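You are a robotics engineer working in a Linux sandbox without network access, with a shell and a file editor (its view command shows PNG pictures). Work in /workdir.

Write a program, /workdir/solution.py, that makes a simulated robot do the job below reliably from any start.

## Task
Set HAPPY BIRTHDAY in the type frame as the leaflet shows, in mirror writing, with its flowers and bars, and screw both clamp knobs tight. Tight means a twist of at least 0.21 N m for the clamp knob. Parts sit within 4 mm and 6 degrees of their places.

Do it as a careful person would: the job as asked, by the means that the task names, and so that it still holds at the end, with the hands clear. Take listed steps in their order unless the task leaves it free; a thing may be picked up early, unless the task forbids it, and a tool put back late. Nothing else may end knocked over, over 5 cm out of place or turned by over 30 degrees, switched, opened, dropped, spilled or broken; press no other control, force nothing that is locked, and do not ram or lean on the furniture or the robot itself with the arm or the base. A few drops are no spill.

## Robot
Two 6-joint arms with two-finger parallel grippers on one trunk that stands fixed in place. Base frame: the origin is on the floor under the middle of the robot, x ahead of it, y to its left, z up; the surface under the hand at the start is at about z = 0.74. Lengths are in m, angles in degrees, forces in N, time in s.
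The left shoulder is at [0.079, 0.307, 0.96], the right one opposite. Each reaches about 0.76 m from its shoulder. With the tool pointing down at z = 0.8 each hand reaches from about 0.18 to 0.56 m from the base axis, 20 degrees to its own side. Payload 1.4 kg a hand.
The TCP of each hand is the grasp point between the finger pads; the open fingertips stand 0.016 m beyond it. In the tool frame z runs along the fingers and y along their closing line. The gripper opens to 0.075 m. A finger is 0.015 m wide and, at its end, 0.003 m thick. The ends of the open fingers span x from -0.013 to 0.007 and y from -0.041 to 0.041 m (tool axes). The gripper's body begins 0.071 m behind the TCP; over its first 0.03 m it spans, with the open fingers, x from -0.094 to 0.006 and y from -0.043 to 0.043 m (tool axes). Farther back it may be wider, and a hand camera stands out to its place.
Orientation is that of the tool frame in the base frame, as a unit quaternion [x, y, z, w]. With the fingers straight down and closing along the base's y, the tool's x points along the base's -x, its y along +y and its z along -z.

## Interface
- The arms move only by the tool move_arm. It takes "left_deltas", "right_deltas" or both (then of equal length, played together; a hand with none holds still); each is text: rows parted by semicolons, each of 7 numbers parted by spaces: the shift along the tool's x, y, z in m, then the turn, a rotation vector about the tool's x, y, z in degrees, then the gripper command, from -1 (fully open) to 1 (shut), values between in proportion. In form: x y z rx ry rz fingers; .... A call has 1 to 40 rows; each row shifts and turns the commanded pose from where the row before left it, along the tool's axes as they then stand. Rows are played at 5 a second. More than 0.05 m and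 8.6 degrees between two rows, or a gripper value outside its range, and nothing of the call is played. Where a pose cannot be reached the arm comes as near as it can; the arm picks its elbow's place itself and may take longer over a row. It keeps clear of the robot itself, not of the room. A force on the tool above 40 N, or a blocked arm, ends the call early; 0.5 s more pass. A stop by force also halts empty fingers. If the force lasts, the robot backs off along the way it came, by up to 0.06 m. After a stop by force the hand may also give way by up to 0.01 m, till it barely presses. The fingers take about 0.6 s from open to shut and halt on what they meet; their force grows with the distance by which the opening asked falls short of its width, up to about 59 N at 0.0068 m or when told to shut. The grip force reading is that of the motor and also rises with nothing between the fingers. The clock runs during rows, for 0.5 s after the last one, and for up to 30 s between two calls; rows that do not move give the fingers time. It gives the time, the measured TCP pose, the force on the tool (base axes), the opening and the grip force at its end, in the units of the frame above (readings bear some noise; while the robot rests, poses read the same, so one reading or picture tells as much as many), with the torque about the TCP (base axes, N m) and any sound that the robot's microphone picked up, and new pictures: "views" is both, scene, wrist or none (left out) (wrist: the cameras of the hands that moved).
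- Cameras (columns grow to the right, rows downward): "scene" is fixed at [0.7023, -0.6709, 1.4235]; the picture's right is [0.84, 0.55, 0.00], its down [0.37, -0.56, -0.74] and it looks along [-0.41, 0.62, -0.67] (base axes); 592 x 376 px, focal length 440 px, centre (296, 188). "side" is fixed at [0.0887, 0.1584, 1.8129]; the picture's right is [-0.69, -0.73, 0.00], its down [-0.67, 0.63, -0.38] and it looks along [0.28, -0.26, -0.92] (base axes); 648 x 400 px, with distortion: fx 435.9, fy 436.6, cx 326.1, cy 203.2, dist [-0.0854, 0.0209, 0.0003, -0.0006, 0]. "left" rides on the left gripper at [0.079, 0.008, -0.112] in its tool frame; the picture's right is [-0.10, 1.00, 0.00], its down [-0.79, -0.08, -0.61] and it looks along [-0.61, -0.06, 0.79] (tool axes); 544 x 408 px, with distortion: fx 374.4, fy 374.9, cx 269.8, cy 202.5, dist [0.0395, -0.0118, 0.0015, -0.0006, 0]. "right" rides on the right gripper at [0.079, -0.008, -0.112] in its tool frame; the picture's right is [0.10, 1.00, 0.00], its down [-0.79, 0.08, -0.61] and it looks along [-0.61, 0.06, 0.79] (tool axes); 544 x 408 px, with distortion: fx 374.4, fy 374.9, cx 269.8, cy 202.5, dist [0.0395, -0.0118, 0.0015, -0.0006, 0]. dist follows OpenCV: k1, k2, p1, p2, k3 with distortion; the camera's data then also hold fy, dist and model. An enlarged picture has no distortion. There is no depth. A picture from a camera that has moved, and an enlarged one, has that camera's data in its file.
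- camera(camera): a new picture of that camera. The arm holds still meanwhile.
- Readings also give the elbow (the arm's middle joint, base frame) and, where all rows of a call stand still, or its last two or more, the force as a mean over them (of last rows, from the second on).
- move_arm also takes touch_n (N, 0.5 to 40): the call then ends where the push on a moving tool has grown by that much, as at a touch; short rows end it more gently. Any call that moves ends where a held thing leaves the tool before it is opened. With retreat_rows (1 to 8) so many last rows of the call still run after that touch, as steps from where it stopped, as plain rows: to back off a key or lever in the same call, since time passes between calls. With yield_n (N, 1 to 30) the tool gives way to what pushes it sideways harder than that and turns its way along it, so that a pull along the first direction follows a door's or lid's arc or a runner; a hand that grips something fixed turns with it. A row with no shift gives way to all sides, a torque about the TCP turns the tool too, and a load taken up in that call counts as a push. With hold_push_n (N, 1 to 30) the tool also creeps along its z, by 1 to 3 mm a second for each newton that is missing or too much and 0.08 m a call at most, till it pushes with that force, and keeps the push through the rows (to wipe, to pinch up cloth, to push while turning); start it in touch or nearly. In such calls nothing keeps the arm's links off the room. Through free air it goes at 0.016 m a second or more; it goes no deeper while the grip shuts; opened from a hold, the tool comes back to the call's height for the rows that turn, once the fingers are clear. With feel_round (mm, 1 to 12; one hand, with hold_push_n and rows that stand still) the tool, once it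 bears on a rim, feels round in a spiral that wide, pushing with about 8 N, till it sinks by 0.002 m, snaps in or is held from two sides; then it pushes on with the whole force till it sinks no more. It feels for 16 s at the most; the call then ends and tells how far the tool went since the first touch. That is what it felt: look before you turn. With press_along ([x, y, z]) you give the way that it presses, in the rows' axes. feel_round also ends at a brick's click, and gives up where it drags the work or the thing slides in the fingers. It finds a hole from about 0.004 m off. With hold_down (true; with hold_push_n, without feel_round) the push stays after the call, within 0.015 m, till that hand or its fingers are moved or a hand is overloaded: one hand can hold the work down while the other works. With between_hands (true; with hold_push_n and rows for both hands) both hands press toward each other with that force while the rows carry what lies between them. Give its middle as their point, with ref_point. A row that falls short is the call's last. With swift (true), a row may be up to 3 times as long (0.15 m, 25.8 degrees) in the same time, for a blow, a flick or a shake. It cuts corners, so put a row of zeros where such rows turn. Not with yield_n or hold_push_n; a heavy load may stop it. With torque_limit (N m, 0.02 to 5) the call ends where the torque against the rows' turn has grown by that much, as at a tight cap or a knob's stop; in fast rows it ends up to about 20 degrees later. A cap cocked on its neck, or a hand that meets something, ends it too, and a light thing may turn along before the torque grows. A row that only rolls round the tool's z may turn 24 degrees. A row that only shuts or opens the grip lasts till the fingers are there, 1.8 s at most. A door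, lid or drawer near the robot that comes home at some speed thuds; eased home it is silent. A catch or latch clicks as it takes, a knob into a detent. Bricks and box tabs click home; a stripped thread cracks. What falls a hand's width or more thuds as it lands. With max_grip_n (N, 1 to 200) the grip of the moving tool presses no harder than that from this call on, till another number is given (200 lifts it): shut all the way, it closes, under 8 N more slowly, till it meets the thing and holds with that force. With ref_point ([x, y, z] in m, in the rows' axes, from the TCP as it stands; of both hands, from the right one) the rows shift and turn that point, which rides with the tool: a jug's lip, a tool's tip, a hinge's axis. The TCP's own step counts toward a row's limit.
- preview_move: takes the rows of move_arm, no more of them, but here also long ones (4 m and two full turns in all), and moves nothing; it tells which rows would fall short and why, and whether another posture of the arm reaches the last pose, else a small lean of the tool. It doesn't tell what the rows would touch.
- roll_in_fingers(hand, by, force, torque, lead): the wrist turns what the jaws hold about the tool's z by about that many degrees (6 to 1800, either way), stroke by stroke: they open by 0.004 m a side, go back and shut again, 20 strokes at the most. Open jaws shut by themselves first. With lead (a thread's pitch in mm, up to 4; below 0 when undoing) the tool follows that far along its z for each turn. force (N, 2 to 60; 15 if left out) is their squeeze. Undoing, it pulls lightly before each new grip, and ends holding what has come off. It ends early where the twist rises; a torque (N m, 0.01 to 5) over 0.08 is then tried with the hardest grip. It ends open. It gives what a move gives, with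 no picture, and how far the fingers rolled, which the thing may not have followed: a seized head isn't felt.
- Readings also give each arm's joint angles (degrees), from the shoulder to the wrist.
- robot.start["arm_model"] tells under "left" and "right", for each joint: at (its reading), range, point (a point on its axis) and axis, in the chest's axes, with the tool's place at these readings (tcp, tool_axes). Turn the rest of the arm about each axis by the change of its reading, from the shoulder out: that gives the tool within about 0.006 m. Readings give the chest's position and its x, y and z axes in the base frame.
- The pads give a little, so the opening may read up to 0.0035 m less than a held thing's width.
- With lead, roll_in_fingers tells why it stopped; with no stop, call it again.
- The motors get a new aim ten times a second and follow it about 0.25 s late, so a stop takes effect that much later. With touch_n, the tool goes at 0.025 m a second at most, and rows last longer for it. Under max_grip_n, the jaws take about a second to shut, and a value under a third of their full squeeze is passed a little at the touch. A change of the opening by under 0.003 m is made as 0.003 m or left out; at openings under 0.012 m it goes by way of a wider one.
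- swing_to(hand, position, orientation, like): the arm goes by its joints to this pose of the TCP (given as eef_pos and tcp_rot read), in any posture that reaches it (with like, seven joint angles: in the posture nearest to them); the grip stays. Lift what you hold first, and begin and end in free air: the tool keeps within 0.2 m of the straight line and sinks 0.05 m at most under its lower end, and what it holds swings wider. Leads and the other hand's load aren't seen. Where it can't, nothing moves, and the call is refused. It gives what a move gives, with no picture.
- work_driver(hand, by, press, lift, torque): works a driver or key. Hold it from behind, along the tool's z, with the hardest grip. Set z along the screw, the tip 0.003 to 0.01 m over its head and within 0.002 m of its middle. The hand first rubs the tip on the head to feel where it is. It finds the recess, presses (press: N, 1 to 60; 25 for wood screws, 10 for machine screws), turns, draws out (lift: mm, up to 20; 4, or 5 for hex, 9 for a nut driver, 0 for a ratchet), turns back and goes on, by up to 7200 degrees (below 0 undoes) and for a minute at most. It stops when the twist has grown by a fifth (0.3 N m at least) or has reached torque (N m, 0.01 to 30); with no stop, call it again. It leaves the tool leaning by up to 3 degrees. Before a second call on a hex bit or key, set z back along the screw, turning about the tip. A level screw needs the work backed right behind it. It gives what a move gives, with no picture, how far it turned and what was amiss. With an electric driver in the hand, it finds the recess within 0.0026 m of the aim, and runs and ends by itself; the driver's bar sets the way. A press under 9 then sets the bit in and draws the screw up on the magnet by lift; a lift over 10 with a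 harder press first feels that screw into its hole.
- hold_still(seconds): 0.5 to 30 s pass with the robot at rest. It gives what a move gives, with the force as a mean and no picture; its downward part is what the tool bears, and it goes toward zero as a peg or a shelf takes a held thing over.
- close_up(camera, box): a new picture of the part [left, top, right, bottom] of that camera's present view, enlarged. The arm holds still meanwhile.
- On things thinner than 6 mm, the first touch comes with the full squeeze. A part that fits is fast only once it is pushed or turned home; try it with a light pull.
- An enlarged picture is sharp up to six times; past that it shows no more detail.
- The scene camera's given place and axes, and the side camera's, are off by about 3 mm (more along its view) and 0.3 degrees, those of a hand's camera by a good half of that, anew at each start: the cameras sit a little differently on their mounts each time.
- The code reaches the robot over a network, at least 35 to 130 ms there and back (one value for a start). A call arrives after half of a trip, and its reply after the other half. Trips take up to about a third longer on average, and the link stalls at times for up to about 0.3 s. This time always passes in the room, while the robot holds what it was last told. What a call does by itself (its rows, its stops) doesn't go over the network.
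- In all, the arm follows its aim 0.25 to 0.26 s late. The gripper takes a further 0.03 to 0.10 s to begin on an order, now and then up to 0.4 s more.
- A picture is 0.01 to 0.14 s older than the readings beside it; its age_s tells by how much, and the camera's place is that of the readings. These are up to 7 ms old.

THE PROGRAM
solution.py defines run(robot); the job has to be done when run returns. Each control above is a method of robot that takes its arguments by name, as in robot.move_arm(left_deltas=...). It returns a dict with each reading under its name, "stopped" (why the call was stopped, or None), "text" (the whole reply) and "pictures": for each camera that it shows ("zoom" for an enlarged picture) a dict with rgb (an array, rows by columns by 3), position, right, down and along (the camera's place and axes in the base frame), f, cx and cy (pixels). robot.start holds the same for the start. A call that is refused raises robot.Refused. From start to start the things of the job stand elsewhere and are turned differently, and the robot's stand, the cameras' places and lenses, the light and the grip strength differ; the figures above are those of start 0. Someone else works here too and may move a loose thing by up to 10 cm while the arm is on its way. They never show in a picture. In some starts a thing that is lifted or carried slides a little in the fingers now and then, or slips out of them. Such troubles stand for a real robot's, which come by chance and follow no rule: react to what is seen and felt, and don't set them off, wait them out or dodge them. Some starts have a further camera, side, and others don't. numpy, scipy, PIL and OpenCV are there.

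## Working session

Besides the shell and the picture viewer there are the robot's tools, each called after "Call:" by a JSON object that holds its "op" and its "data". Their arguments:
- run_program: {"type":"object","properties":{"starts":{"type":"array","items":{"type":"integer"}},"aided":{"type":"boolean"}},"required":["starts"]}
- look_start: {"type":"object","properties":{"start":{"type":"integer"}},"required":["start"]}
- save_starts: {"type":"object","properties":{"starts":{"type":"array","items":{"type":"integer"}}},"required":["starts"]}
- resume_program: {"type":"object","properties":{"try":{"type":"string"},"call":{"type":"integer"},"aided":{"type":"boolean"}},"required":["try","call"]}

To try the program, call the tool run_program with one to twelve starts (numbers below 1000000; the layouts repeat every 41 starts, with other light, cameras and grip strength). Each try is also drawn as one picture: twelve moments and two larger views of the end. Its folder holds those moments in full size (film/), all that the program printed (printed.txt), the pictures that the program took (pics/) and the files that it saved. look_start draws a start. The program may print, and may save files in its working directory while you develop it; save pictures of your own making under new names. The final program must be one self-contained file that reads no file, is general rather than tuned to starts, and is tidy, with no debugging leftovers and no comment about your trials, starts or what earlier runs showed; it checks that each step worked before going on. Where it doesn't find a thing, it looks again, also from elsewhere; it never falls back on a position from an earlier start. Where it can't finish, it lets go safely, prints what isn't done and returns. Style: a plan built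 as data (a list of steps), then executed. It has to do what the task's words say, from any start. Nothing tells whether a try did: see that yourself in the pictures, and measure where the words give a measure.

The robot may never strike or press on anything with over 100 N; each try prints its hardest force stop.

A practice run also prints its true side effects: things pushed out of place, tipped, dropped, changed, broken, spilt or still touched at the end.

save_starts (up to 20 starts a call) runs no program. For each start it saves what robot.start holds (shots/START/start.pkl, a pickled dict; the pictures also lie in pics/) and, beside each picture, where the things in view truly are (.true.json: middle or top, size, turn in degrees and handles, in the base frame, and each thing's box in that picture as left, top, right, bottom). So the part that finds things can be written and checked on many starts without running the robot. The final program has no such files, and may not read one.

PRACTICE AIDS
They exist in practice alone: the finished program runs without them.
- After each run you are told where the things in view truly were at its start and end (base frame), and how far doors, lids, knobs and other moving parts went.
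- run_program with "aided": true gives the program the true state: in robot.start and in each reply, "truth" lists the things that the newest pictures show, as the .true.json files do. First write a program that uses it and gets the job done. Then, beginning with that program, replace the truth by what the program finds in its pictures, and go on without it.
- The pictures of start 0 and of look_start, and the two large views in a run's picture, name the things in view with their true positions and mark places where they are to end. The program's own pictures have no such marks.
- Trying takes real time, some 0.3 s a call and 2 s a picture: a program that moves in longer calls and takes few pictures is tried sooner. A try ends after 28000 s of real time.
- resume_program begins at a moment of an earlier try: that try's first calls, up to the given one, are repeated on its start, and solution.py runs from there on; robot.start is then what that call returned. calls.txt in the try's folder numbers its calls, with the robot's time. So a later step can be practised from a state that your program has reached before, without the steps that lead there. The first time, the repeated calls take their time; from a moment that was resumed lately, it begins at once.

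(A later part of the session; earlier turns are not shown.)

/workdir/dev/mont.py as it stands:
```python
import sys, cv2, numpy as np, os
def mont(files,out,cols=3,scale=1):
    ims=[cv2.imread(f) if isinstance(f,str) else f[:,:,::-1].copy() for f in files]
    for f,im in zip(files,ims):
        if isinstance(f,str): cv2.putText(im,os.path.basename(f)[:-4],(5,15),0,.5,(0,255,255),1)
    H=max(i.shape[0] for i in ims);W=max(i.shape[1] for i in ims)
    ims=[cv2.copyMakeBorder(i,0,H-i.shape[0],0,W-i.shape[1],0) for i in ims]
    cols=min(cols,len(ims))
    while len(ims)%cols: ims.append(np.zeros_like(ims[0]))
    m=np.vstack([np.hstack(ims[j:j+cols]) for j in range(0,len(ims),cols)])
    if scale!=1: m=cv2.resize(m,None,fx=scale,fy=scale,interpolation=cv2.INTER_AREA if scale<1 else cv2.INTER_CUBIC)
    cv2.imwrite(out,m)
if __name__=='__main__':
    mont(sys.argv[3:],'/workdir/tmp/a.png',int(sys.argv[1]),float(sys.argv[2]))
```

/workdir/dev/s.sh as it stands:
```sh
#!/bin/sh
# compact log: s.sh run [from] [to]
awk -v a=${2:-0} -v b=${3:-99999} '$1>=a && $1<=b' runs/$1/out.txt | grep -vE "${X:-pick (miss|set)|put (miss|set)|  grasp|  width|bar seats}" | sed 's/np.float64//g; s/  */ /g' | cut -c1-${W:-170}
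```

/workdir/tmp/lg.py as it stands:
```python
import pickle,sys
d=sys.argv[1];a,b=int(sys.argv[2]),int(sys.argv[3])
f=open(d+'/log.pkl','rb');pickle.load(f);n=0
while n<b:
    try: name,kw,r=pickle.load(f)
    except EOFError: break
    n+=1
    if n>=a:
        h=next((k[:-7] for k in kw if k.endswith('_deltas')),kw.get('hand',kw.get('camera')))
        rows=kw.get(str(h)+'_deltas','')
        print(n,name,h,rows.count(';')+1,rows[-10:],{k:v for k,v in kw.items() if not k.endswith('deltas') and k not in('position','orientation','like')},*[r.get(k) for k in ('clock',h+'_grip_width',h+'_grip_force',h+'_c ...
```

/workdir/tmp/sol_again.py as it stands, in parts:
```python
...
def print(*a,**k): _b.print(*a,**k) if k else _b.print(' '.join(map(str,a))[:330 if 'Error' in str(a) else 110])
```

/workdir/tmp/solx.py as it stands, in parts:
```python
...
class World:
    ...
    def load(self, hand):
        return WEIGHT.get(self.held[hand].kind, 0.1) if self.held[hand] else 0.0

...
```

```bash
cd /workdir; X="  grasp|scan|pick miss|put miss|put set|pick set|==|width|lies True|bar seats|direct|put down|short" W=200 sh dev/s.sh 027_start4 0 1000 | sed 's/array//g'| head -50
```

```text
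 22 55 frame [ 0.56 -0.051 0.74 ] easel [((0.7506680218107443), ([0.763, 0.04 ]), (-0.15271630954950383))]
 54 139 bring in Y [ 0.697 -0.017] ((9.7), 'right', ([ 0.755, 0.134, -0.642]), (3.4)) None
 63 155 TROUBLE fetch the parts behind the frame the fingers did not close on the Y
 66 159 bring in R [0.7 0.063] ((8.6), 'left', ([ 0.751, -0.147, -0.644]), 4.0) None
 75 179 lay down R 2.0 [0.5 0.125] [ 0. -0. 1.] [ 0.19 -0.1 0.98]
 84 192 lies False [-0.1 -0. -0.1 -0. -0. 0. ]
 86 196 bring in bar [0.675 0.193] ((13.9), 'left', ([ 0.472, -0.006, -0.882]), 7.2) ((-3.5), 'left', ([0.699, 0.184, 0.744]), ([-0.02 , 0.007, 0. ]), ([ 0.719, 0.001, -0.695]), ar
 89 207 stroke from [-0.5 0.9 0.8 0. -0.1 0.3]
 90 209 stroked [ 2.2 -2.6 5. -0.2 -0.9 0.1]
 95 216 bring in bar [0.665 0.2 ] ((11.0), 'left', ([ 0.345, 0.007, -0.938]), 2.8) ((1.7), 'left', ([0.691, 0.196, 0.744]), ([-0.007, 0.001, 0. ]), ([ 0.719, 0.008, -0.695]), 
 98 227 stroke from [-0.4 0.3 -0.4 -0. 0.2 0.2]
 99 229 stroked [ 0.5 -0.4 1.3 -0.2 -0. -0. ]
 102 233 bring in bar [0.663 0.202] ((11.8), 'left', ([ 0.346, 0.006, -0.938]), 3.4) ((2.1), 'left', ([0.687, 0.193, 0.744]), ([-0.007, 0.002, 0. ]), ([ 0.719, 0.01 , -0.695]), arr
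 105 242 stroke from [-1.2 0.2 -0.9 0.1 0.1 -0.2]
 106 244 stroked [ 1.3 -1.8 1.4 0. 0.1 -0.1]
 109 247 bring in bar [0.661 0.204] ((13.8), 'left', ([ 0.34 , -0.237, -0.91 ]), 2.9) ((4.0), 'left', ([0.686, 0.174, 0.744]), ([-0.004, 0.005, 0. ]), ([ 0.719, 0.012, -0.695]), ar
 112 255 stroke from [ 0.4 0.9 -0.2 0.1 0. 0.3]
 113 257 stroked [ 0.1 -2.4 1.5 -0.2 -0.5 -0.4]
 116 260 bring in bar [0.66 0.209] ((14.7), 'left', ([ 0.347, 0.006, -0.938]), 3.4) ((5.8), 'left', ([0.684, 0.167, 0.744]), ([-0.003, 0.006, 0. ]), ([ 0.562, -0.449, -0.695]), arr
 119 272 stroke from [-0.5 0.1 0.6 -0.1 0. -0.2]
 120 274 stroked [ 0.4 -2.3 1. -0.2 -0.2 -0.4]
 123 277 bring in bar [0.659 0.197] ((14.8), 'left', ([ 0.348, 0.004, -0.937]), 3.4) None
 135 298 lay down bar 1.0 [0.475 0.325] [-0. 0. 1.] [-0. 0. 1.]
 144 311 bring in bar [0.627 0.198] ((7.8), 'left', ([ 0.347, -0.032, -0.937]), 2.8) None
 154 325 lay down bar 9.7 [0.625 0.25 ] [ 0. -0. 1.] [-0.37 -0. 0.93]
 165 344 bring in knob [ 0.765 -0.34 ] None ((-11.2), 'right', ([ 0.799, -0.345, 0.752]), ([-0.041, 0.007, 0. ]), ([ 0.853, 0.257, -0.454]), ([ 0.289, -0.957, -0. ]))
 173 372 stroke from [ 0.6 -0.4 2.1 0. 0.1 0.3]
 174 375 stroked [ 3.7 -4. 10.4 -0.1 -1.5 -0.2]
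 177 378 bring in knob [ 0.751 -0.34 ] ((5.5), 'right', ([ 0.766, 0.027, -0.642]), 1.6) None
 186 393 lay down knob 0.7 [ 0.6 -0.275] [-0. 0. 1.] [-0. 0. 1.]
 199 411 move bar left cost 19.3 relay [0.474 0.322] [-1.794 0. 22.931] [ 0.174 0. -0.985] 0.036000000000000004
 246 488 inspected 0.00011610660325852683 [-0.1 0.3 -0.1 -0. -0. 0. ]
 294 562 move A left cost 8.4 relay [0.407 0.213] [ 1.794 -0. 26.831] [-0.174 0. -0.985] 0.0479
 358 670 lies False [-0. -0.1 0. 0. 0. -0. ]
 360 674 inspected 0.0007616788896429609 [ 0.4 2.3 0.1 -0. -0. 0.8]
 385 715 lies False [ 0. -0. 0. -0. -0. 0.]
 387 719 inspected 0.0017021171850332842 [ 0.2 0.8 0.1 -0. -0. 0.4]
 410 759 lies False [-0. -0. -0. -0. 0. -0.]
 413 772 inspected 0.001679471525122411 [ 0.4 5.7 0. -0. -0. -0.1]
 440 813 lies False [ 0. -0. -0. -0. -0. -0.]
 442 817 inspected 0.001527253026275717 [ 0.7 1.8 -0. -0. -0. -0.1]
 463 853 inspected 0.0007505408350335372 [-0.9 -0.3 -0.1 -0. 0. -0.1]
 463 853 push 0.3933849613290925 right
 470 871 stroke from [ 0.2 -0.1 0. 0.2 -0. 0. ]
 471 874 stroked [-5.5 1. -1.8 0.1 1.1 0.3]
 476 882 move B left cost 8.0 relay [0.54 0.175] [-0. -4.533 24.777] [ 0. 0.342 -0.94 ] 0.038
 654 1162 move Y right cost 7.6 relay [ 0.416 -0.145] [-1.794 0. 26.831] [ 0.174 0. -0.985] 0.0479
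 705 1247 STOPPED move_arm stopped in row 6 (right hand): the held thing left the tool; the commanded pose is now the measured one
 705 1247 TROUBLE lay the clamp bar the clamp slipped from the fingers
 709 1254 locate clamp [ 0.612 -0.29 0.784] 0.56 [0.85]
```

```bash
cd /workdir; X="  grasp|scan|pick miss|put miss|put set|pick set|==|width|lies True|bar seats|direct|put down|short" W=200 sh dev/s.sh 027_start10 0 1000 | sed 's/array//g'| head -40
```

```text
 20 48 frame [ 0.576 -0.001 0.74 ] easel [((0.7165164242883632), ([ 0.769, -0.017]), (0.010908307824964561))]
 53 133 bring in R [ 0.73 -0.015] None ((-1.7), 'right', ([ 0.75 , -0.05 , 0.754]), ([-0.021, 0.036, 0. ]), ([ 0.703, 0.457, -0.545]), ([ 0.545, -0.838, -0. ]))
 58 146 stroke from [ 0.5 -1. -0.5 -0. 0.2 -0.2]
 59 150 stroked [ 1.5 -2.4 2.8 0.1 -0.4 -0.5]
 64 157 bring in R [0.721 0.015] None ((-6.0), 'right', ([ 0.736, -0.011, 0.754]), ([-0.021, 0.036, 0. ]), ([ 0.835, 0.08 , -0.545]), ([-0.096, 0.995, -0. ]))
 71 174 stroke from [-1.6 -0.2 1.4 0.4 -1. 0.4]
 72 178 stroked [-0.1 -1.8 -1.5 -0. -0.3 0.1]
 77 182 bring in R [0.711 0.049] ((11.9), 'left', ([ 0.757, -0.181, -0.628]), 6.8) ((-5.7), 'left', ([0.725, 0.032, 0.754]), ([-0.027, 0.032, 0. ]), ([ 0.839, -0.016, -0.545]), arr
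 81 199 stroke from [-0.2 -0.1 0.6 0.2 0.2 -0.1]
 82 203 stroked [ 3.3 -1.7 6. -0.2 -0.8 -0.2]
 93 223 bring in bar [0.784 0.288] ((8.4), 'left', ([ 0.698, -0.316, -0.643]), 3.8) None
 101 235 lay down bar 5.8 [ 0.425 -0.075] [-0. 0. 1.] [ 0.21 -0. 0.98]
 111 251 bring in bar [0.628 0.218] ((5.0), 'left', ([ 0.19 , -0.098, -0.977]), 0.7) None
 119 266 lay down bar 12.2 [0.625 0.225] [-0. 0. 1.] [-0. -0.62 0.79]
 128 278 bring in bar [0.629 0.225] ((7.2), 'left', ([ 0.342, 0.004, -0.94 ]), 2.8) None
 135 288 lay down bar 12.2 [0.625 0.225] [-0. 0. 1.] [-0. -0.62 0.79]
 146 302 bring in bar [0.629 0.225] ((7.3), 'left', ([ 0.342, -0. , -0.94 ]), 2.8) None
 154 313 lay down bar 0.8 [0.45 0.15] [-0. -0. 1.] [-0. -0. 1.]
 192 370 inspected -0.00011226400704418202 [-1. -0.2 -0.1 0. 0. -0.6]
 196 376 TROUBLE set * of *HAPPY* the * is not where it was
 217 407 lies False [ 0. -0. 0. -0. 0. -0.]
 219 411 inspected 0.003783259420747257 [ 0.9 1.3 0. -0. -0. -0.4]
 287 521 lies False [ 0. -0. -0. -0. 0. -0.]
 289 525 inspected 6.379847579419257e-05 [-0.7 1.4 0. -0. -0. -0.6]
 289 525 move P left cost 10.5 relay [0.466 0.212] [ 1.794 -0. 26.831] [-0.174 0. -0.985] 0.0479
 354 629 lies False [-0. -0. 0. 0. -0. 0.]
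 356 633 inspected 0.0009038729132625246 [-1.8 1. 0. -0. -0. 1.4]
 361 648 TROUBLE set * of *HAPPY* the * is not where it was
 384 685 lies False [-0. -0. 0. 0. -0. -0.]
 386 689 inspected 0.0009662556208683039 [ 2.6 1.4 0. -0. -0. -3.2]
 410 738 inspected 0.000457669101953548 [-0.6 0.3 -0. -0. 0. 1.1]
 410 738 push 0.6061196380480437 left
 415 746 stroke from [-0.1 -0.1 0.1 0. 0.1 -0. ]
 416 749 stroked [-6.2 -2. -3.9 -0.1 1.1 -0.3]
 421 756 move B left cost 9.9 relay [0.495 0.398] [ 1.794 -0. 26.831] [-0.174 0. -0.985] 0.0479
 480 845 lies False [-0. -0. -0. 0. -0. -0.]
 482 849 inspected 0.0021230739628620397 [ 0.1 0.3 0. 0. -0. 0.3]
 491 872 bring in R [0.694 0.059] ((6.9), 'left', ([ 0.659, -0.391, -0.643]), 3.6) None
 499 885 lay down R 0.8 [0.6 0.225] [0. 0. 1.] [0. 0. 1.]
 508 898 move R left cost 9.9 relay [0.598 0.226] [ 7.134 -0. 25.256] [-0.5 0. -0.866] 0.0479
```

```bash
cd /workdir; X="  grasp|pick miss" W=170 sh dev/s.sh 027_start10 508 580 | sed 's/array//g'| head -50; echo;  X="  grasp|put miss|put set" W=190 sh dev/s.sh 027_start4 698 770 | sed 's/array//g'| head -40
```

```text
 508 898 lies True [-1.7 0.8 0. -0. -0. 0.4]
 508 898 move R left cost 9.9 relay [0.598 0.226] [ 7.134 -0. 25.256] [-0.5 0. -0.866] 0.0479
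 512 904 pick set [ 1.1 0.1 0.7 -0.1 -0.2 0.3]
 513 905 width 0.0291 0.0299 50.0
 519 915 put miss [ 0.7 -0.9 -1.4 0.1 -0.1 0.1]
 519 915 put set [ 0.7 -0.9 -1.4 0.1 -0.1 0.1]
 520 917 put down [ 0.6 -0.8 3.6 0.1 -0. 0. ]
 523 920 lies True [ 0.4 2.3 0. -0. 0. 0.1]
 523 920 move R left cost 1.8 direct [0.475 0.277] [-9.519 0. 23.799] [ 0.643 0. -0.766] 0.0479
 528 931 pick set [ 0.5 -0.3 -0.5 0.1 -0. 0.1]
 529 932 width 0.0291 0.0299 49.6
 535 940 put miss [-0.3 -0.6 2.8 -0. 0.2 -0. ]
 536 942 put set [-0.1 -0.4 2.4 -0.1 -0. 0. ]
 538 944 put miss [ 5.9 -7.9 20.5 -1.7 -1.6 -0.4]
 542 950 put set [ 7.4 -7.8 19.4 -2.2 -3. -0.7]
 542 950 TROUBLE set R of BIRTHDAY the R does not get to its place
 546 954 lay down R 0.5 [ 0.45 -0.075] [ 0. -0. 1.] [ 0. -0. 1.]
 550 961 put miss [-0.3 0.9 0.6 0.2 0.1 0.1]
 550 961 put set [-0.3 0.9 0.6 0.2 0.1 0.1]
 551 963 put down [ 0.3 -0.2 4.8 -0.3 -0.3 0. ]
 555 967 lies True [ 4.8 -2.8 0.1 0. 0. 0.6]
 555 967 move R left cost 1.8 direct [ 0.454 -0.078] [-9.519 0. 23.799] [ 0.643 0. -0.766] 0.0479
 559 972 pick set [-0.1 0.2 0.9 -0.2 -0. 0.4]
 560 974 width 0.0293 0.0299 49.8
 566 982 put miss [-1.7 -1.6 2. -0.3 0.4 -0.1]
 567 983 put set [-1.3 -1.4 2.3 -0.3 0.3 -0. ]
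 569 985 put miss [-1.4 -2.5 19.5 -0.8 0.2 -0.3]
 573 991 put set [-0.9 -3.5 18.7 -0.9 0.2 -0.4]
 573 991 TROUBLE set R of BIRTHDAY the R does not get to its place
 577 995 lay down R 0.5 [0.45 0. ] [ 0. -0. 1.] [ 0. -0. 1.]

 701 1241 pick set [ 2. -0.3 -0.3 -0.9 -0.5 0.3]
 702 1242 width 0.0231 0.0237 51.6
 705 1247 STOPPED move_arm stopped in row 6 (right hand): the held thing left the tool; the commanded pose is now the measured one
 705 1247 TROUBLE lay the clamp bar the clamp slipped from the fingers
 709 1254 locate clamp [ 0.612 -0.29 0.784] 0.56 [0.85]
 711 1260 locate clamp [ 0.63 -0.302 0.756] 0.69 [0.85 0.84]
 713 1268 locate clamp [ 0.63 -0.308 0.756] 0.75 [0.85 0.85 0.87]
 715 1273 locate clamp [ 0.63 -0.308 0.756] 0.76 [0.85 0.85 0.87 0.86]
 715 1273 located clamp True [ 0.612 -0.359 0.754] [0. 0. 1.] -112 ([1917, 1914, 1909, 1866, 1862, 1861], 2037)
 717 1283 scan {'clamp': 1} 0
 719 1286 scan {'clamp': 1} 0
 721 1294 scan {} 0
 721 1294 move clamp right cost 0.7 direct [ 0.61 -0.356] [ 0. 7.134 34.156] [-0. -0.5 -0.866] 0.0417
 725 1301 pick miss True [-0.1 0.3 0.6 0.1 0. 0.1]
 725 1301 pick set [-0.1 0.3 0.6 0.1 0. 0.1]
 726 1303 width 0.0234 0.0237 51.6
 727 1305 STOPPED move_arm stopped in row 8 (right hand): the held thing left the tool; the commanded pose is now the measured one
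 727 1305 TROUBLE lay the clamp bar the clamp slipped from the fingers
 731 1311 locate clamp [ 0.612 -0.338 0.784] 0.58 [0.88]
 733 1318 locate clamp [ 0.624 -0.32 0.777] 0.7 [0.88 0.77]
 735 1322 locate clamp [ 0.624 -0.32 0.777] 0.76 [0.88 0.77 0.88]
 737 1324 locate clamp [ 0.63 -0.332 0.756] 0.77 [0.88 0.8 0.88 0.89]
 737 1324 located clamp True [ 0.621 -0.363 0.754] [0. 0. 1.] -116 ([2174, 2170, 2168, 2123, 2121, 2117], 2176)
 739 1332 scan {'clamp': 1} 0
 741 1335 scan {'clamp': 1} 0
 743 1339 scan {'clamp': 1} 0
 745 1346 scan {'clamp': 1} 0
 747 1352 scan {} 0
 747 1352 move clamp right cost 0.9 direct [ 0.616 -0.36 ] [ 0. 7.134 34.156] [-0. -0.5 -0.866] 0.0417
 751 1358 pick miss True [-1.3 0.2 1.7 -0.1 0.2 0.1]
 753 1360 pick set [-1.1 0.1 -1.2 -0. -0.1 0.1]
 754 1362 width 0.0234 0.0237 51.8
 757 1366 STOPPED move_arm stopped in row 7 (right hand): the held thing left the tool; the commanded pose is now the measured one
 757 1366 TROUBLE lay the clamp bar the clamp slipped from the fingers
 761 1372 locate clamp [ 0.618 -0.278 0.784] 0.42 [0.67]
 763 1376 locate clamp [ 0.642 -0.284 0.763] 0.6 [0.68 0.86]
 765 1382 locate clamp [ 0.642 -0.296 0.756] 0.61 [0.66 0.87 0.73]
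 767 1386 locate clamp [ 0.648 -0.29 0.756] 0.63 [0.68 0.86 0.7 0.77]
 769 1392 locate clamp [ 0.648 -0.29 0.756] 0.63 [0.68 0.86 0.7 0.77 0.71]
```

```bash
cd /workdir; python3 dev/mont.py 3 0.45 runs/027_start10/o0535.jpg runs/027_start10/o0538.jpg runs/027_start10/o0569.jpg runs/027_start4/o0701.jpg runs/027_start4/o0725.jpg runs/027_start4/o0709.jpg; python3 tmp/lg.py runs/027_start4 701 706 | cut -c1-250;  python3 tmp/lg.py runs/027_start4 726 728 | cut -c1-250; X="  grasp|put miss|put set" W=190 sh dev/s.sh 027_start4 693 701
```

```text
701 move_arm right 3 -0.1120000 {} 1240.9 0.042 0.1 [0.4, 0.2, -0.4] [0.01, 0.07, -0.07] None
702 move_arm right 1  1.0000000 {'max_grip_n': 200} 1242.0 0.0231 51.6 [-0.1, -0.6, 0.0] [-0.02, -0.03, -0.05] None
703 move_arm right 8  1.0000000 {} 1244.2 0.0231 51.8 [0.7, -0.6, -3.7] [0.01, -0.04, -0.01] None
704 camera right 1  {'camera': 'right'} None None None None None None
705 move_arm right 15  1.0000000 {} 1246.8 0.0 36.2 [-0.2, 0.1, -0.4] [-0.02, -0.01, -0.03] stopped in row 6 (right hand): the held thing left the tool; the commanded pose is now the measured one
706 swing_to right 1  {'hand': 'right'} 1247.6 0.0 36.0 [1.4, 0.8, -0.2] [-0.03, 0.02, 0.0] None
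726 move_arm right 1  1.0000000 {'max_grip_n': 200} 1302.6 0.0234 51.6 [-0.8, 1.0, 4.7] [0.0, 0.13, -0.13] None
727 move_arm right 8  1.0000000 {} 1304.9 0.0 25.5 [0.4, 0.4, -2.2] [-0.01, -0.06, -0.02] stopped in row 8 (right hand): the held thing left the tool; the commanded pose is now the measured one
728 swing_to right 1  {'hand': 'right'} 1305.7 0.0 25.1 [-0.4, 0.3, -0.9] [-0.02, -0.03, -0.01] None
 697 1236 pick miss True [-1.5 -1.6 -0.7 0.2 -0. -0.1]
 701 1241 pick set [ 2. -0.3 -0.3 -0.9 -0.5 0.3][ WARN:0@0.031] global loadsave.cpp:275 findDecoder imread_('runs/027_start4/o0701.jpg'): can't open/read file: check file path/integrity
Traceback (most recent call last):
  File "/workdir/dev/mont.py", line 14, in <module>
    mont(sys.argv[3:],'/workdir/tmp/a.png',int(sys.argv[1]),float(sys.argv[2]))
    ~~~~^^^^^^^^^^^^^^^^^^^^^^^^^^^^^^^^^^^^^^^^^^^^^^^^^^^^^^^^^^^^^^^^^^^^^^^
  File "/workdir/dev/mont.py", line 6, in mont
    H=max(i.shape[0] for i in ims);W=max(i.shape[1] for i in ims)
  File "/workdir/dev/mont.py", line 6, in <genexpr>
    H=max(i.shape[0] for i in ims);W=max(i.shape[1] for i in ims)
          ^^^^^^^
AttributeError: 'NoneType' object has no attribute 'shape'
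```

View /workdir/tmp/a.png

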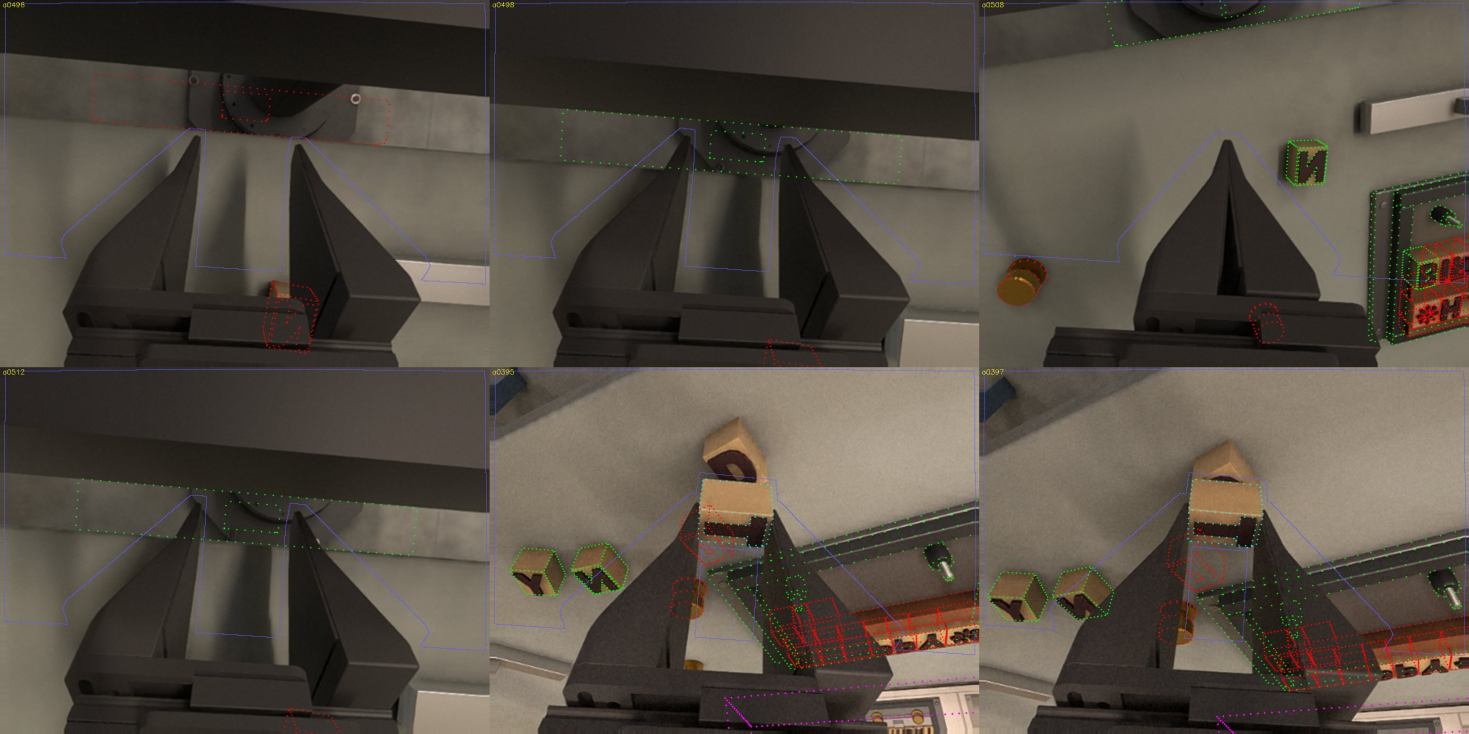

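```bash
cd /workdir; sed -i 's/^    mont(sys.argv\[3:\]/    mont([f for f in sys.argv[3:] if os.path.exists(f)]/; 1s/^/import os\n/' dev/mont.py; python3 dev/mont.py 3 0.45 runs/027_start10/o0535.jpg runs/027_start10/o0538.jpg runs/027_start10/o0569.jpg runs/027_start4/o0697.jpg runs/027_start4/o0704.jpg runs/027_start4/o0725.jpg
```

```text
(no output)
```

View /workdir/tmp/a.png

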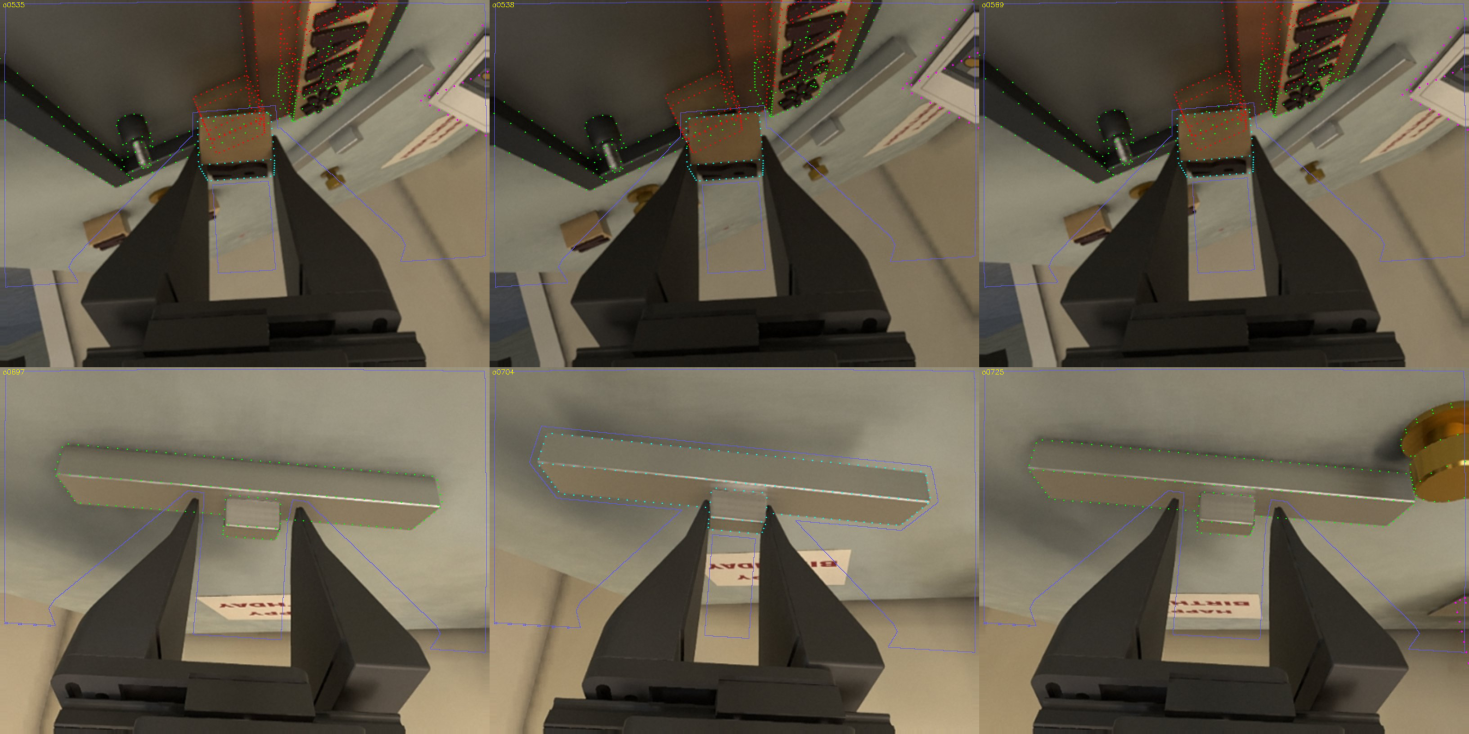

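```bash
cd /workdir; python3 tmp/lg.py runs/027_start10 536 543 | cut -c1-200; python3 - <<'E'
import pickle
f=open('/workdir/runs/027_start10/log.pkl','rb');pickle.load(f)
for n in range(1,543):
    name,kw,r=pickle.load(f)
    if n in(537,541): print(r['text'][:700])
E
grep -E "^ 70[34] " runs/027_start4/out.txt | sed 's/array//g;s/  */ /g'; grep -H -A0 "move clamp" runs/02[4-7]*/out.txt | sed 's/  */ /g; s/runs.//; s/.out.txt//' | cut -c1-130; grep -H "clamp" runs/02[4-7]*/out.txt | grep TROUBLE | sed 's/  */ /g; s/runs.//; s/.out.txt//' | cut -c1-130
```

```text
536 move_arm left 4  1.0000000 {} 941.5 0.0291 49.9 [3.3, -1.6, 3.2] [0.04, 0.07, -0.05] None
537 move_arm left 8  1.0000000 {} 943.6 0.0291 50.4 [-2.2, 1.4, 5.0] [-0.03, 0.09, -0.02] None
538 camera left 1  {'camera': 'left'} None None None None None None
539 move_arm left 4  1.0000000 {} 945.2 0.0291 49.7 [-6.2, 3.2, 5.0] [-0.09, 0.02, -0.03] None
540 move_arm left 4  1.0000000 {} 946.6 0.0291 49.9 [-7.7, 4.2, 8.1] [-0.13, 0.02, -0.04] None
541 move_arm left 5  1.0000000 {} 948.2 0.0291 49.7 [-0.3, -0.8, 5.5] [-0.12, 0.14, -0.07] None
542 move_arm left 4  1.0000000 {} 949.5 0.0291 50.3 [-6.7, 2.7, 5.4] [-0.12, -0.01, 0.01] None
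543 move_arm left 1  1.0000000 {} 950.3 0.0291 49.9 [-5.8, 2.3, 5.1] [-0.15, 0.07, 0.0] None
clock: 943.6
left_eef_pos: [0.5578, -0.0293, 0.7874]
left_tcp_rot: [0.682, 0.646, -0.125, 0.32]
left_contact_force: [-2.2, 1.4, 5.0]
left_mean force: [-1.66, 1.26, 5.78]
left_ft_torque: [-0.03, 0.09, -0.02]
left_grip_width: 0.0291
left_grip_force: 50.4
left_joint angles: [30.4, 59.6, 0.0, 65.5, 21.1, 66.9, -55.7]
left_elbow: [0.274, 0.1751, 1.094]
right_eef_pos: [0.2016, -0.4419, 0.9834]
right_tcp_rot: [0.386, 0.922, -0.016, -0.033]
right_contact_force: [-0.1, 0.1, 0.6]
right_mean force: [0.4, -0.57, -0.15]
right_ft_torque: [-0.03, 0.03, 0.01]
right_grip_width: 0.0
right_grip_force: 30.3
right_joint angles: [-43.1, -3.4, 0.0, 107.8, 78.6, 93.0, 2.5]
right_elbow: [0.0629, -0.303, 1.2241]
left
clock: 948.2
left_eef_pos: [0.5597, -0.0292, 0.7871]
left_tcp_rot: [0.681, 0.641, -0.119, 0.333]
left_contact_force: [-0.3, -0.8, 5.5]
left_ft_torque: [-0.12, 0.14, -0.07]
left_grip_width: 0.0291
left_grip_force: 49.7
left_joint angles: [30.4, 58.8, 0.0, 68.0, 17.8, 67.1, -55.7]
left_elbow: [0.2719, 0.1761, 1.097]
right_eef_pos: [0.2015, -0.4418, 0.9834]
right_tcp_rot: [0.386, 0.922, -0.016, -0.033]
right_contact_force: [1.1, 0.5, 0.3]
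right_ft_torque: [-0.02, -0.02, 0.02]
right_grip_width: 0.0
right_grip_force: 30.5
right_joint angles: [-43.1, -3.4, 0.0, 107.8, 78.6, 93.0, 2.5]
right_elbow: [0.0629, -0.303, 1.2241]
left joints allow a turn about the tool's z of: [60.0, -180.0]
chest positio
 704 1244 grasp [(([ 0.9, 0.2, 1.1, -0.2, 0.5, 0.4]), 0.87), (([ 0.8, 0.1, 1.3, -0.4, 0.8, 0.4]), 0.86)]
024_start1: 452 761 move clamp right cost 2.3 direct [ 0.417 -0.196] [ 0. 9.519 30.899] [-0. -0.643 -0.766] 0.041499999999999995
--
024_start1: 490 818 move clamp left cost 1.2 direct [ 0.374 -0.091] [ 0. 4.533 33.377] [-0. -0.342 -0.94 ] 0.041499999999999995
--
024_start2: 524 872 move clamp right cost 2.5 direct [ 0.519 -0.286] [ 0. 9.519 30.899] [-0. -0.643 -0.766] 0.041499999999999995
--
024_start2: 557 920 move clamp right cost 1.5 direct [ 0.451 -0.103] [ 0. 9.519 30.899] [-0. -0.643 -0.766] 0.041499999999999995
--
024_start2: 587 959 move clamp right cost 1.5 direct [ 0.476 -0.074] [ 0. 9.519 30.899] [-0. -0.643 -0.766] 0.041499999999999995
--
024_start2: 617 1005 move clamp left cost 1.1 direct [0.299 0.054] [ 0. 4.533 33.377] [-0. -0.342 -0.94 ] 0.041499999999999995
--
024_start3: 537 907 move clamp right cost 0.1 direct [ 0.385 -0.263] [ 0. 4.533 33.377] [-0. -0.342 -0.94 ] 0.041499999999999995
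--
026_start0: 488 809 move clamp right cost 1.1 direct [ 0.381 -0.396] [ 0. 4.533 35.177] [-0. -0.342 -0.94 ] 0.0417
--
026_start7: 558 892 move clamp right cost 1.6 direct [ 0.42 -0.348] [ 0. 7.134 34.156] [-0. -0.5 -0.866] 0.0417
--
026_start8: 492 826 move clamp right cost 18.5 relay rough [ 0.17 -0.115] [-0. -9.996 32.333] [ 0. 0.574 -0.819] 0.0417
--
026_start8: 508 849 move clamp right cost 18.8 relay rough [ 0.171 -0.115] [-0. -9.996 32.333] [ 0. 0.574 -0.819] 0.0417
--
026_start8: 529 880 move clamp left cost 2.6 direct [0.263 0.051] [-0. -1. 35.8] [ 0. 0. -1.] 0.0417
--
026_start9: 499 804 move clamp right cost 1.1 direct [ 0.364 -0.394] [ 0. 4.533 35.177] [-0. -0.342 -0.94 ] 0.0417
--
027_start17: 846 1808 move clamp right cost 1.3 direct [ 0.561 -0.182] [ 0. 9.519 32.699] [-0. -0.643 -0.766] 0.0417
--
027_start4: 691 1226 move clamp right cost 0.8 direct [ 0.606 -0.416] [ 0. 7.134 34.156] [-0. -0.5 -0.866] 0.0417
--
027_start4: 721 1294 move clamp right cost 0.7 direct [ 0.61 -0.356] [ 0. 7.134 34.156] [-0. -0.5 -0.866] 0.0417
--
027_start4: 747 1352 move clamp right cost 0.9 direct [ 0.616 -0.36 ] [ 0. 7.134 34.156] [-0. -0.5 -0.866] 0.0417
024_start1: 473 793 TROUBLE lay the clamp bar the clamp does not get to its place
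024_start2: 544 902 TROUBLE lay the clamp bar the clamp does not get to its place
024_start2: 574 941 TROUBLE lay the clamp bar the clamp does not get to its place
024_start2: 604 985 TROUBLE lay the clamp bar the clamp does not go down into the frame
026_start8: 503 843 TROUBLE lay the clamp bar the fingers did not close on the clamp
026_start8: 518 862 TROUBLE lay the clamp bar the fingers did not close on the clamp
027_start17: 598 1138 TROUBLE lay the clamp bar the fingers did not close on the clamp
027_start17: 674 1333 TROUBLE lay the clamp bar there is no place left to look from
027_start17: 731 1484 TROUBLE lay the clamp bar the fingers did not close on the clamp
027_start17: 792 1658 TROUBLE lay the clamp bar the fingers did not close on the clamp
027_start4: 705 1247 TROUBLE lay the clamp bar the clamp slipped from the fingers
027_start4: 727 1305 TROUBLE lay the clamp bar the clamp slipped from the fingers
027_start4: 757 1366 TROUBLE lay the clamp bar the clamp slipped from the fingers
027_start4: 777 1411 TROUBLE lay the clamp bar the fingers did not close on the clamp
027_start4: 796 1451 TROUBLE lay the clamp bar the hand does not get to the clamp
027_start4: 813 1491 TROUBLE lay the clamp bar the fingers did not close on the clamp
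027_start4: 832 1535 TROUBLE lay the clamp bar the hand does not get to the clamp
```

```bash
cd /workdir; X="xxx" W=200 sh dev/s.sh 027_start10 523 570 | sed 's/array//g' | grep -E "grasp|pick|move"; python3 dev/mont.py 2 0.65 runs/027_start10/o0528.jpg runs/027_start10/o0531.jpg runs/027_start10/o0533.jpg runs/027_start10/o0550.jpg
```

```text
 523 920 move R left cost 1.8 direct [0.475 0.277] [-9.519 0. 23.799] [ 0.643 0. -0.766] 0.0479
 527 930 pick miss True [ 1.6 -0.1 -0. 0.1 -0.3 0.1]
 528 931 pick set [ 0.5 -0.3 -0.5 0.1 -0. 0.1]
 531 934 grasp [(([ 0.3, 0.1, -0.1, -0. , 0.4, 0. ]), 0.64), (([ 1.6, 0.2, -4.7, -0.1, -4.4, 0.1]), 0.87)]
 533 938 grasp [(([ 0.1, 0.1, -0.1, -0. , -0. , 0. ]), 0.81), (([ 0.7, 0.2, -1. , -0.1, 0.1, 0.1]), 0.81)]
 535 940 grasp [(([-0. , 0.2, -0.1, -0. , -0. , 0.1]), 0.84), (([ 0.2, 0.3, -0.4, -0.1, -0.1, 0.2]), 0.81)]
 538 944 grasp [(([ 0.1, -0.2, -0.2, -0. , -0. , -0. ]), 0.87), (([ 0.7, -0.3, -1.2, -0. , 0.1, -0. ]), 0.87)]
 548 958 grasp [(([ 0.2, 0.1, -0.1, 0. , -0.1, -0. ]), 0.87), (([ 0.7, 0.1, -1.1, 0. , 0.1, -0.1]), 0.87)]
 550 961 grasp [(([ 0.2, 0. , -0.2, -0. , -0. , -0. ]), 0.81), (([ 1.2, -0.2, -1.9, -0. , 0.3, -0. ]), 0.84)]
 555 967 move R left cost 1.8 direct [ 0.454 -0.078] [-9.519 0. 23.799] [ 0.643 0. -0.766] 0.0479
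 559 972 pick miss True [-0.1 0.2 0.9 -0.2 -0. 0.4]
 559 972 pick set [-0.1 0.2 0.9 -0.2 -0. 0.4]
 562 976 grasp [(([ 0.5, 0.2, -0.2, -0. , 0.6, 0. ]), 0.67), (([ 1.4, 0.3, -2.8, -0.1, -1.6, 0.1]), 0.71)]
 564 980 grasp [(([ 0.5, 0.1, -0.1, -0. , 0.5, 0. ]), 0.69), (([ 1.5, 0.3, -4.2, -0.1, -4.3, 0.1]), 0.9)]
 566 982 grasp [(([-0. , 0.1, -0.1, -0. , 0.1, -0. ]), 0.9), (([ 0.1, 0.2, -0.3, -0. , 0.2, -0.1]), 0.9)]
 569 985 grasp [(([-0. , 0.2, -0.1, -0. , 0.1, -0. ]), 0.9), (([ 0.1, 0.2, -0.3, -0. , 0.2, -0.1]), 0.9)]
```

View /workdir/tmp/a.png

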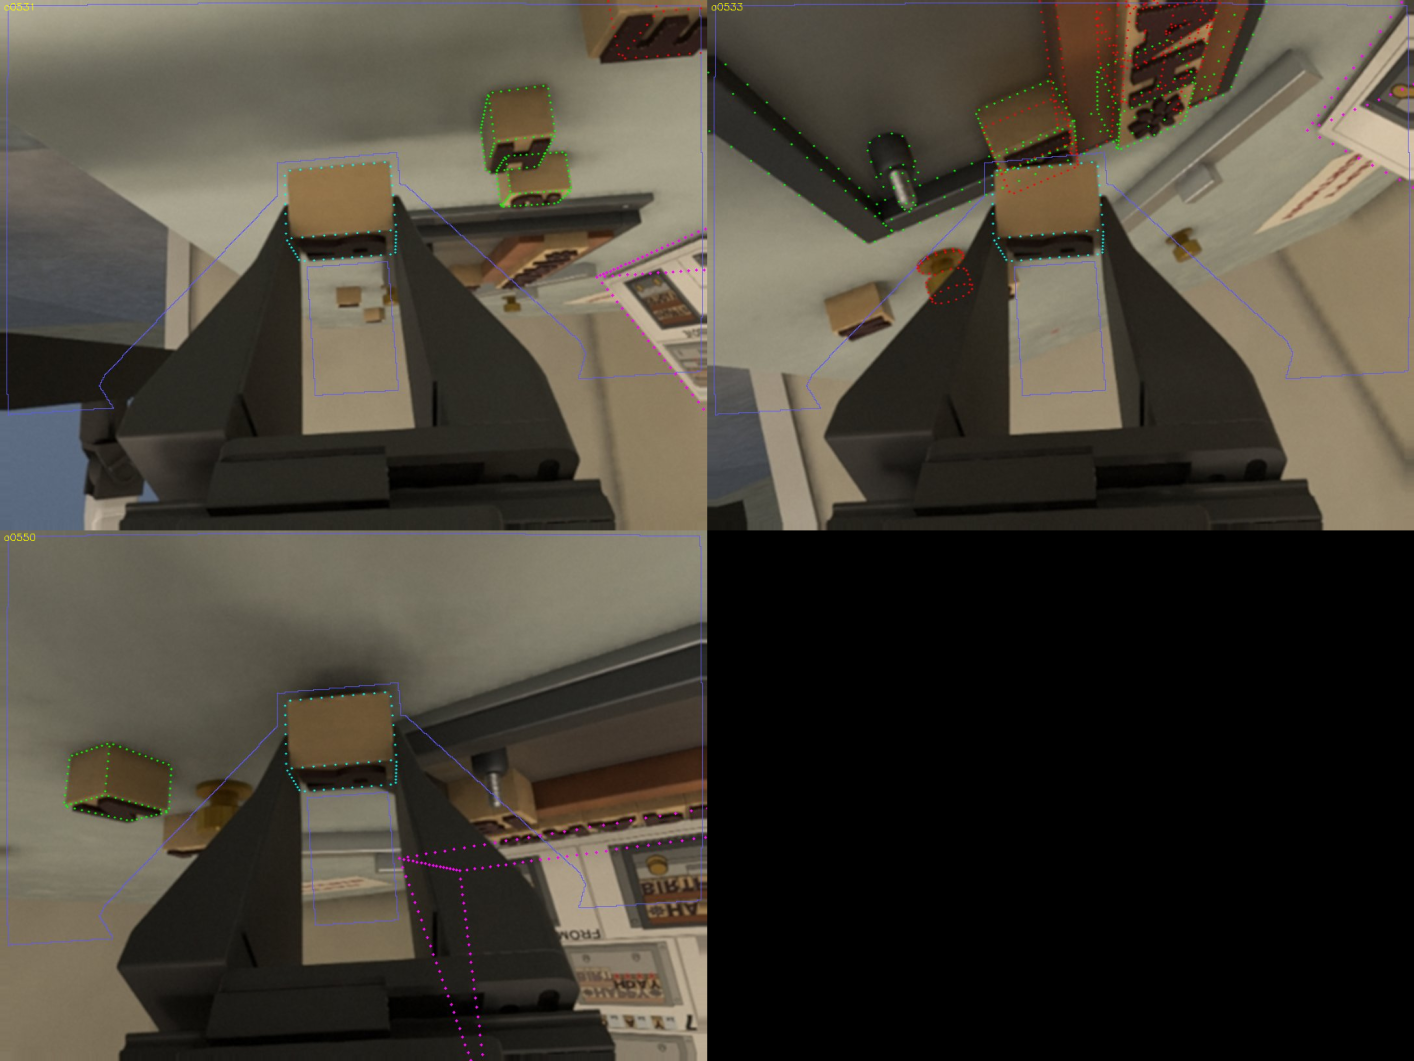

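```bash
cd /workdir; ls; wc -l src/*.py; ls dev tmp | head -100; cat dev/build.sh dev/s.sh
```

```text
dev
pics
runs
shots
solution.py
src
start0
tmp
   179 src/a_geo.py
   205 src/b_shapes.py
   391 src/c_vision.py
   358 src/d_world.py
   251 src/e_arm.py
   412 src/f_plan.py
   610 src/g_job.py
  2406 total
dev:
again.py
build.sh
ckpt.py
drop.py
e1.py
e2.py
e3.py
e4.py
e5.py
full.py
kin.py
load.py
mkstates.py
mont.py
ortho.py
rec.py
replay.py
resume.py
s.sh
shapes.py
trk.py
x1.py
x2.py
x3.py
x4.py
x5.py
x6.py
x7.py
x8.py

tmp:
B.pkl
a.png
again
b.png
ba_in.pkl
ba_state.pkl
built.py
c1.py
c2.py
c3.py
clamp.png
cs.py
cs_016_start4.pkl
cs_017_start0.pkl
cs_017_start1.pkl
cs_018_start2.pkl
cs_019_start3.pkl
cs_019_start5.pkl
cs_019_start6.pkl
d1.py
dist.png
e30.py
e31.py
e32.py
e33.py
e34.py
f1.py
far.py
ff.py
gl.pkl
hook.py
k0.py
k1.py
k2.py
k3.py
k4.py
knob.png
knob2.png
lf.py
lg.py
m0.png
m1.png
p1.py
p2.py
p3.py
p4.py
q1.py
q2.py
q3.py
q4.py
q5.py
r1.py
r2.py
r3.py
r4.py
resume.txt
rows.pkl
s1.py
sol_again.py
solx.py
src_v1
st.py
sub.py
t1.py
t2.py
t3.py
t4.py
t5.py
#!/bin/sh
cd /workdir; cat src/*.py "$@" > solution.py; python3 -m pyflakes solution.py 2>/dev/null; python3 -c "import ast;ast.parse(open('solution.py').read())"
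#!/bin/sh
# compact log: s.sh run [from] [to]
awk -v a=${2:-0} -v b=${3:-99999} '$1>=a && $1<=b' runs/$1/out.txt | grep -vE "${X:-pick (miss|set)|put (miss|set)|  grasp|  width|bar seats}" | sed 's/np.float64//g; s/  */ /g' | cut -c1-${W:-170}
```

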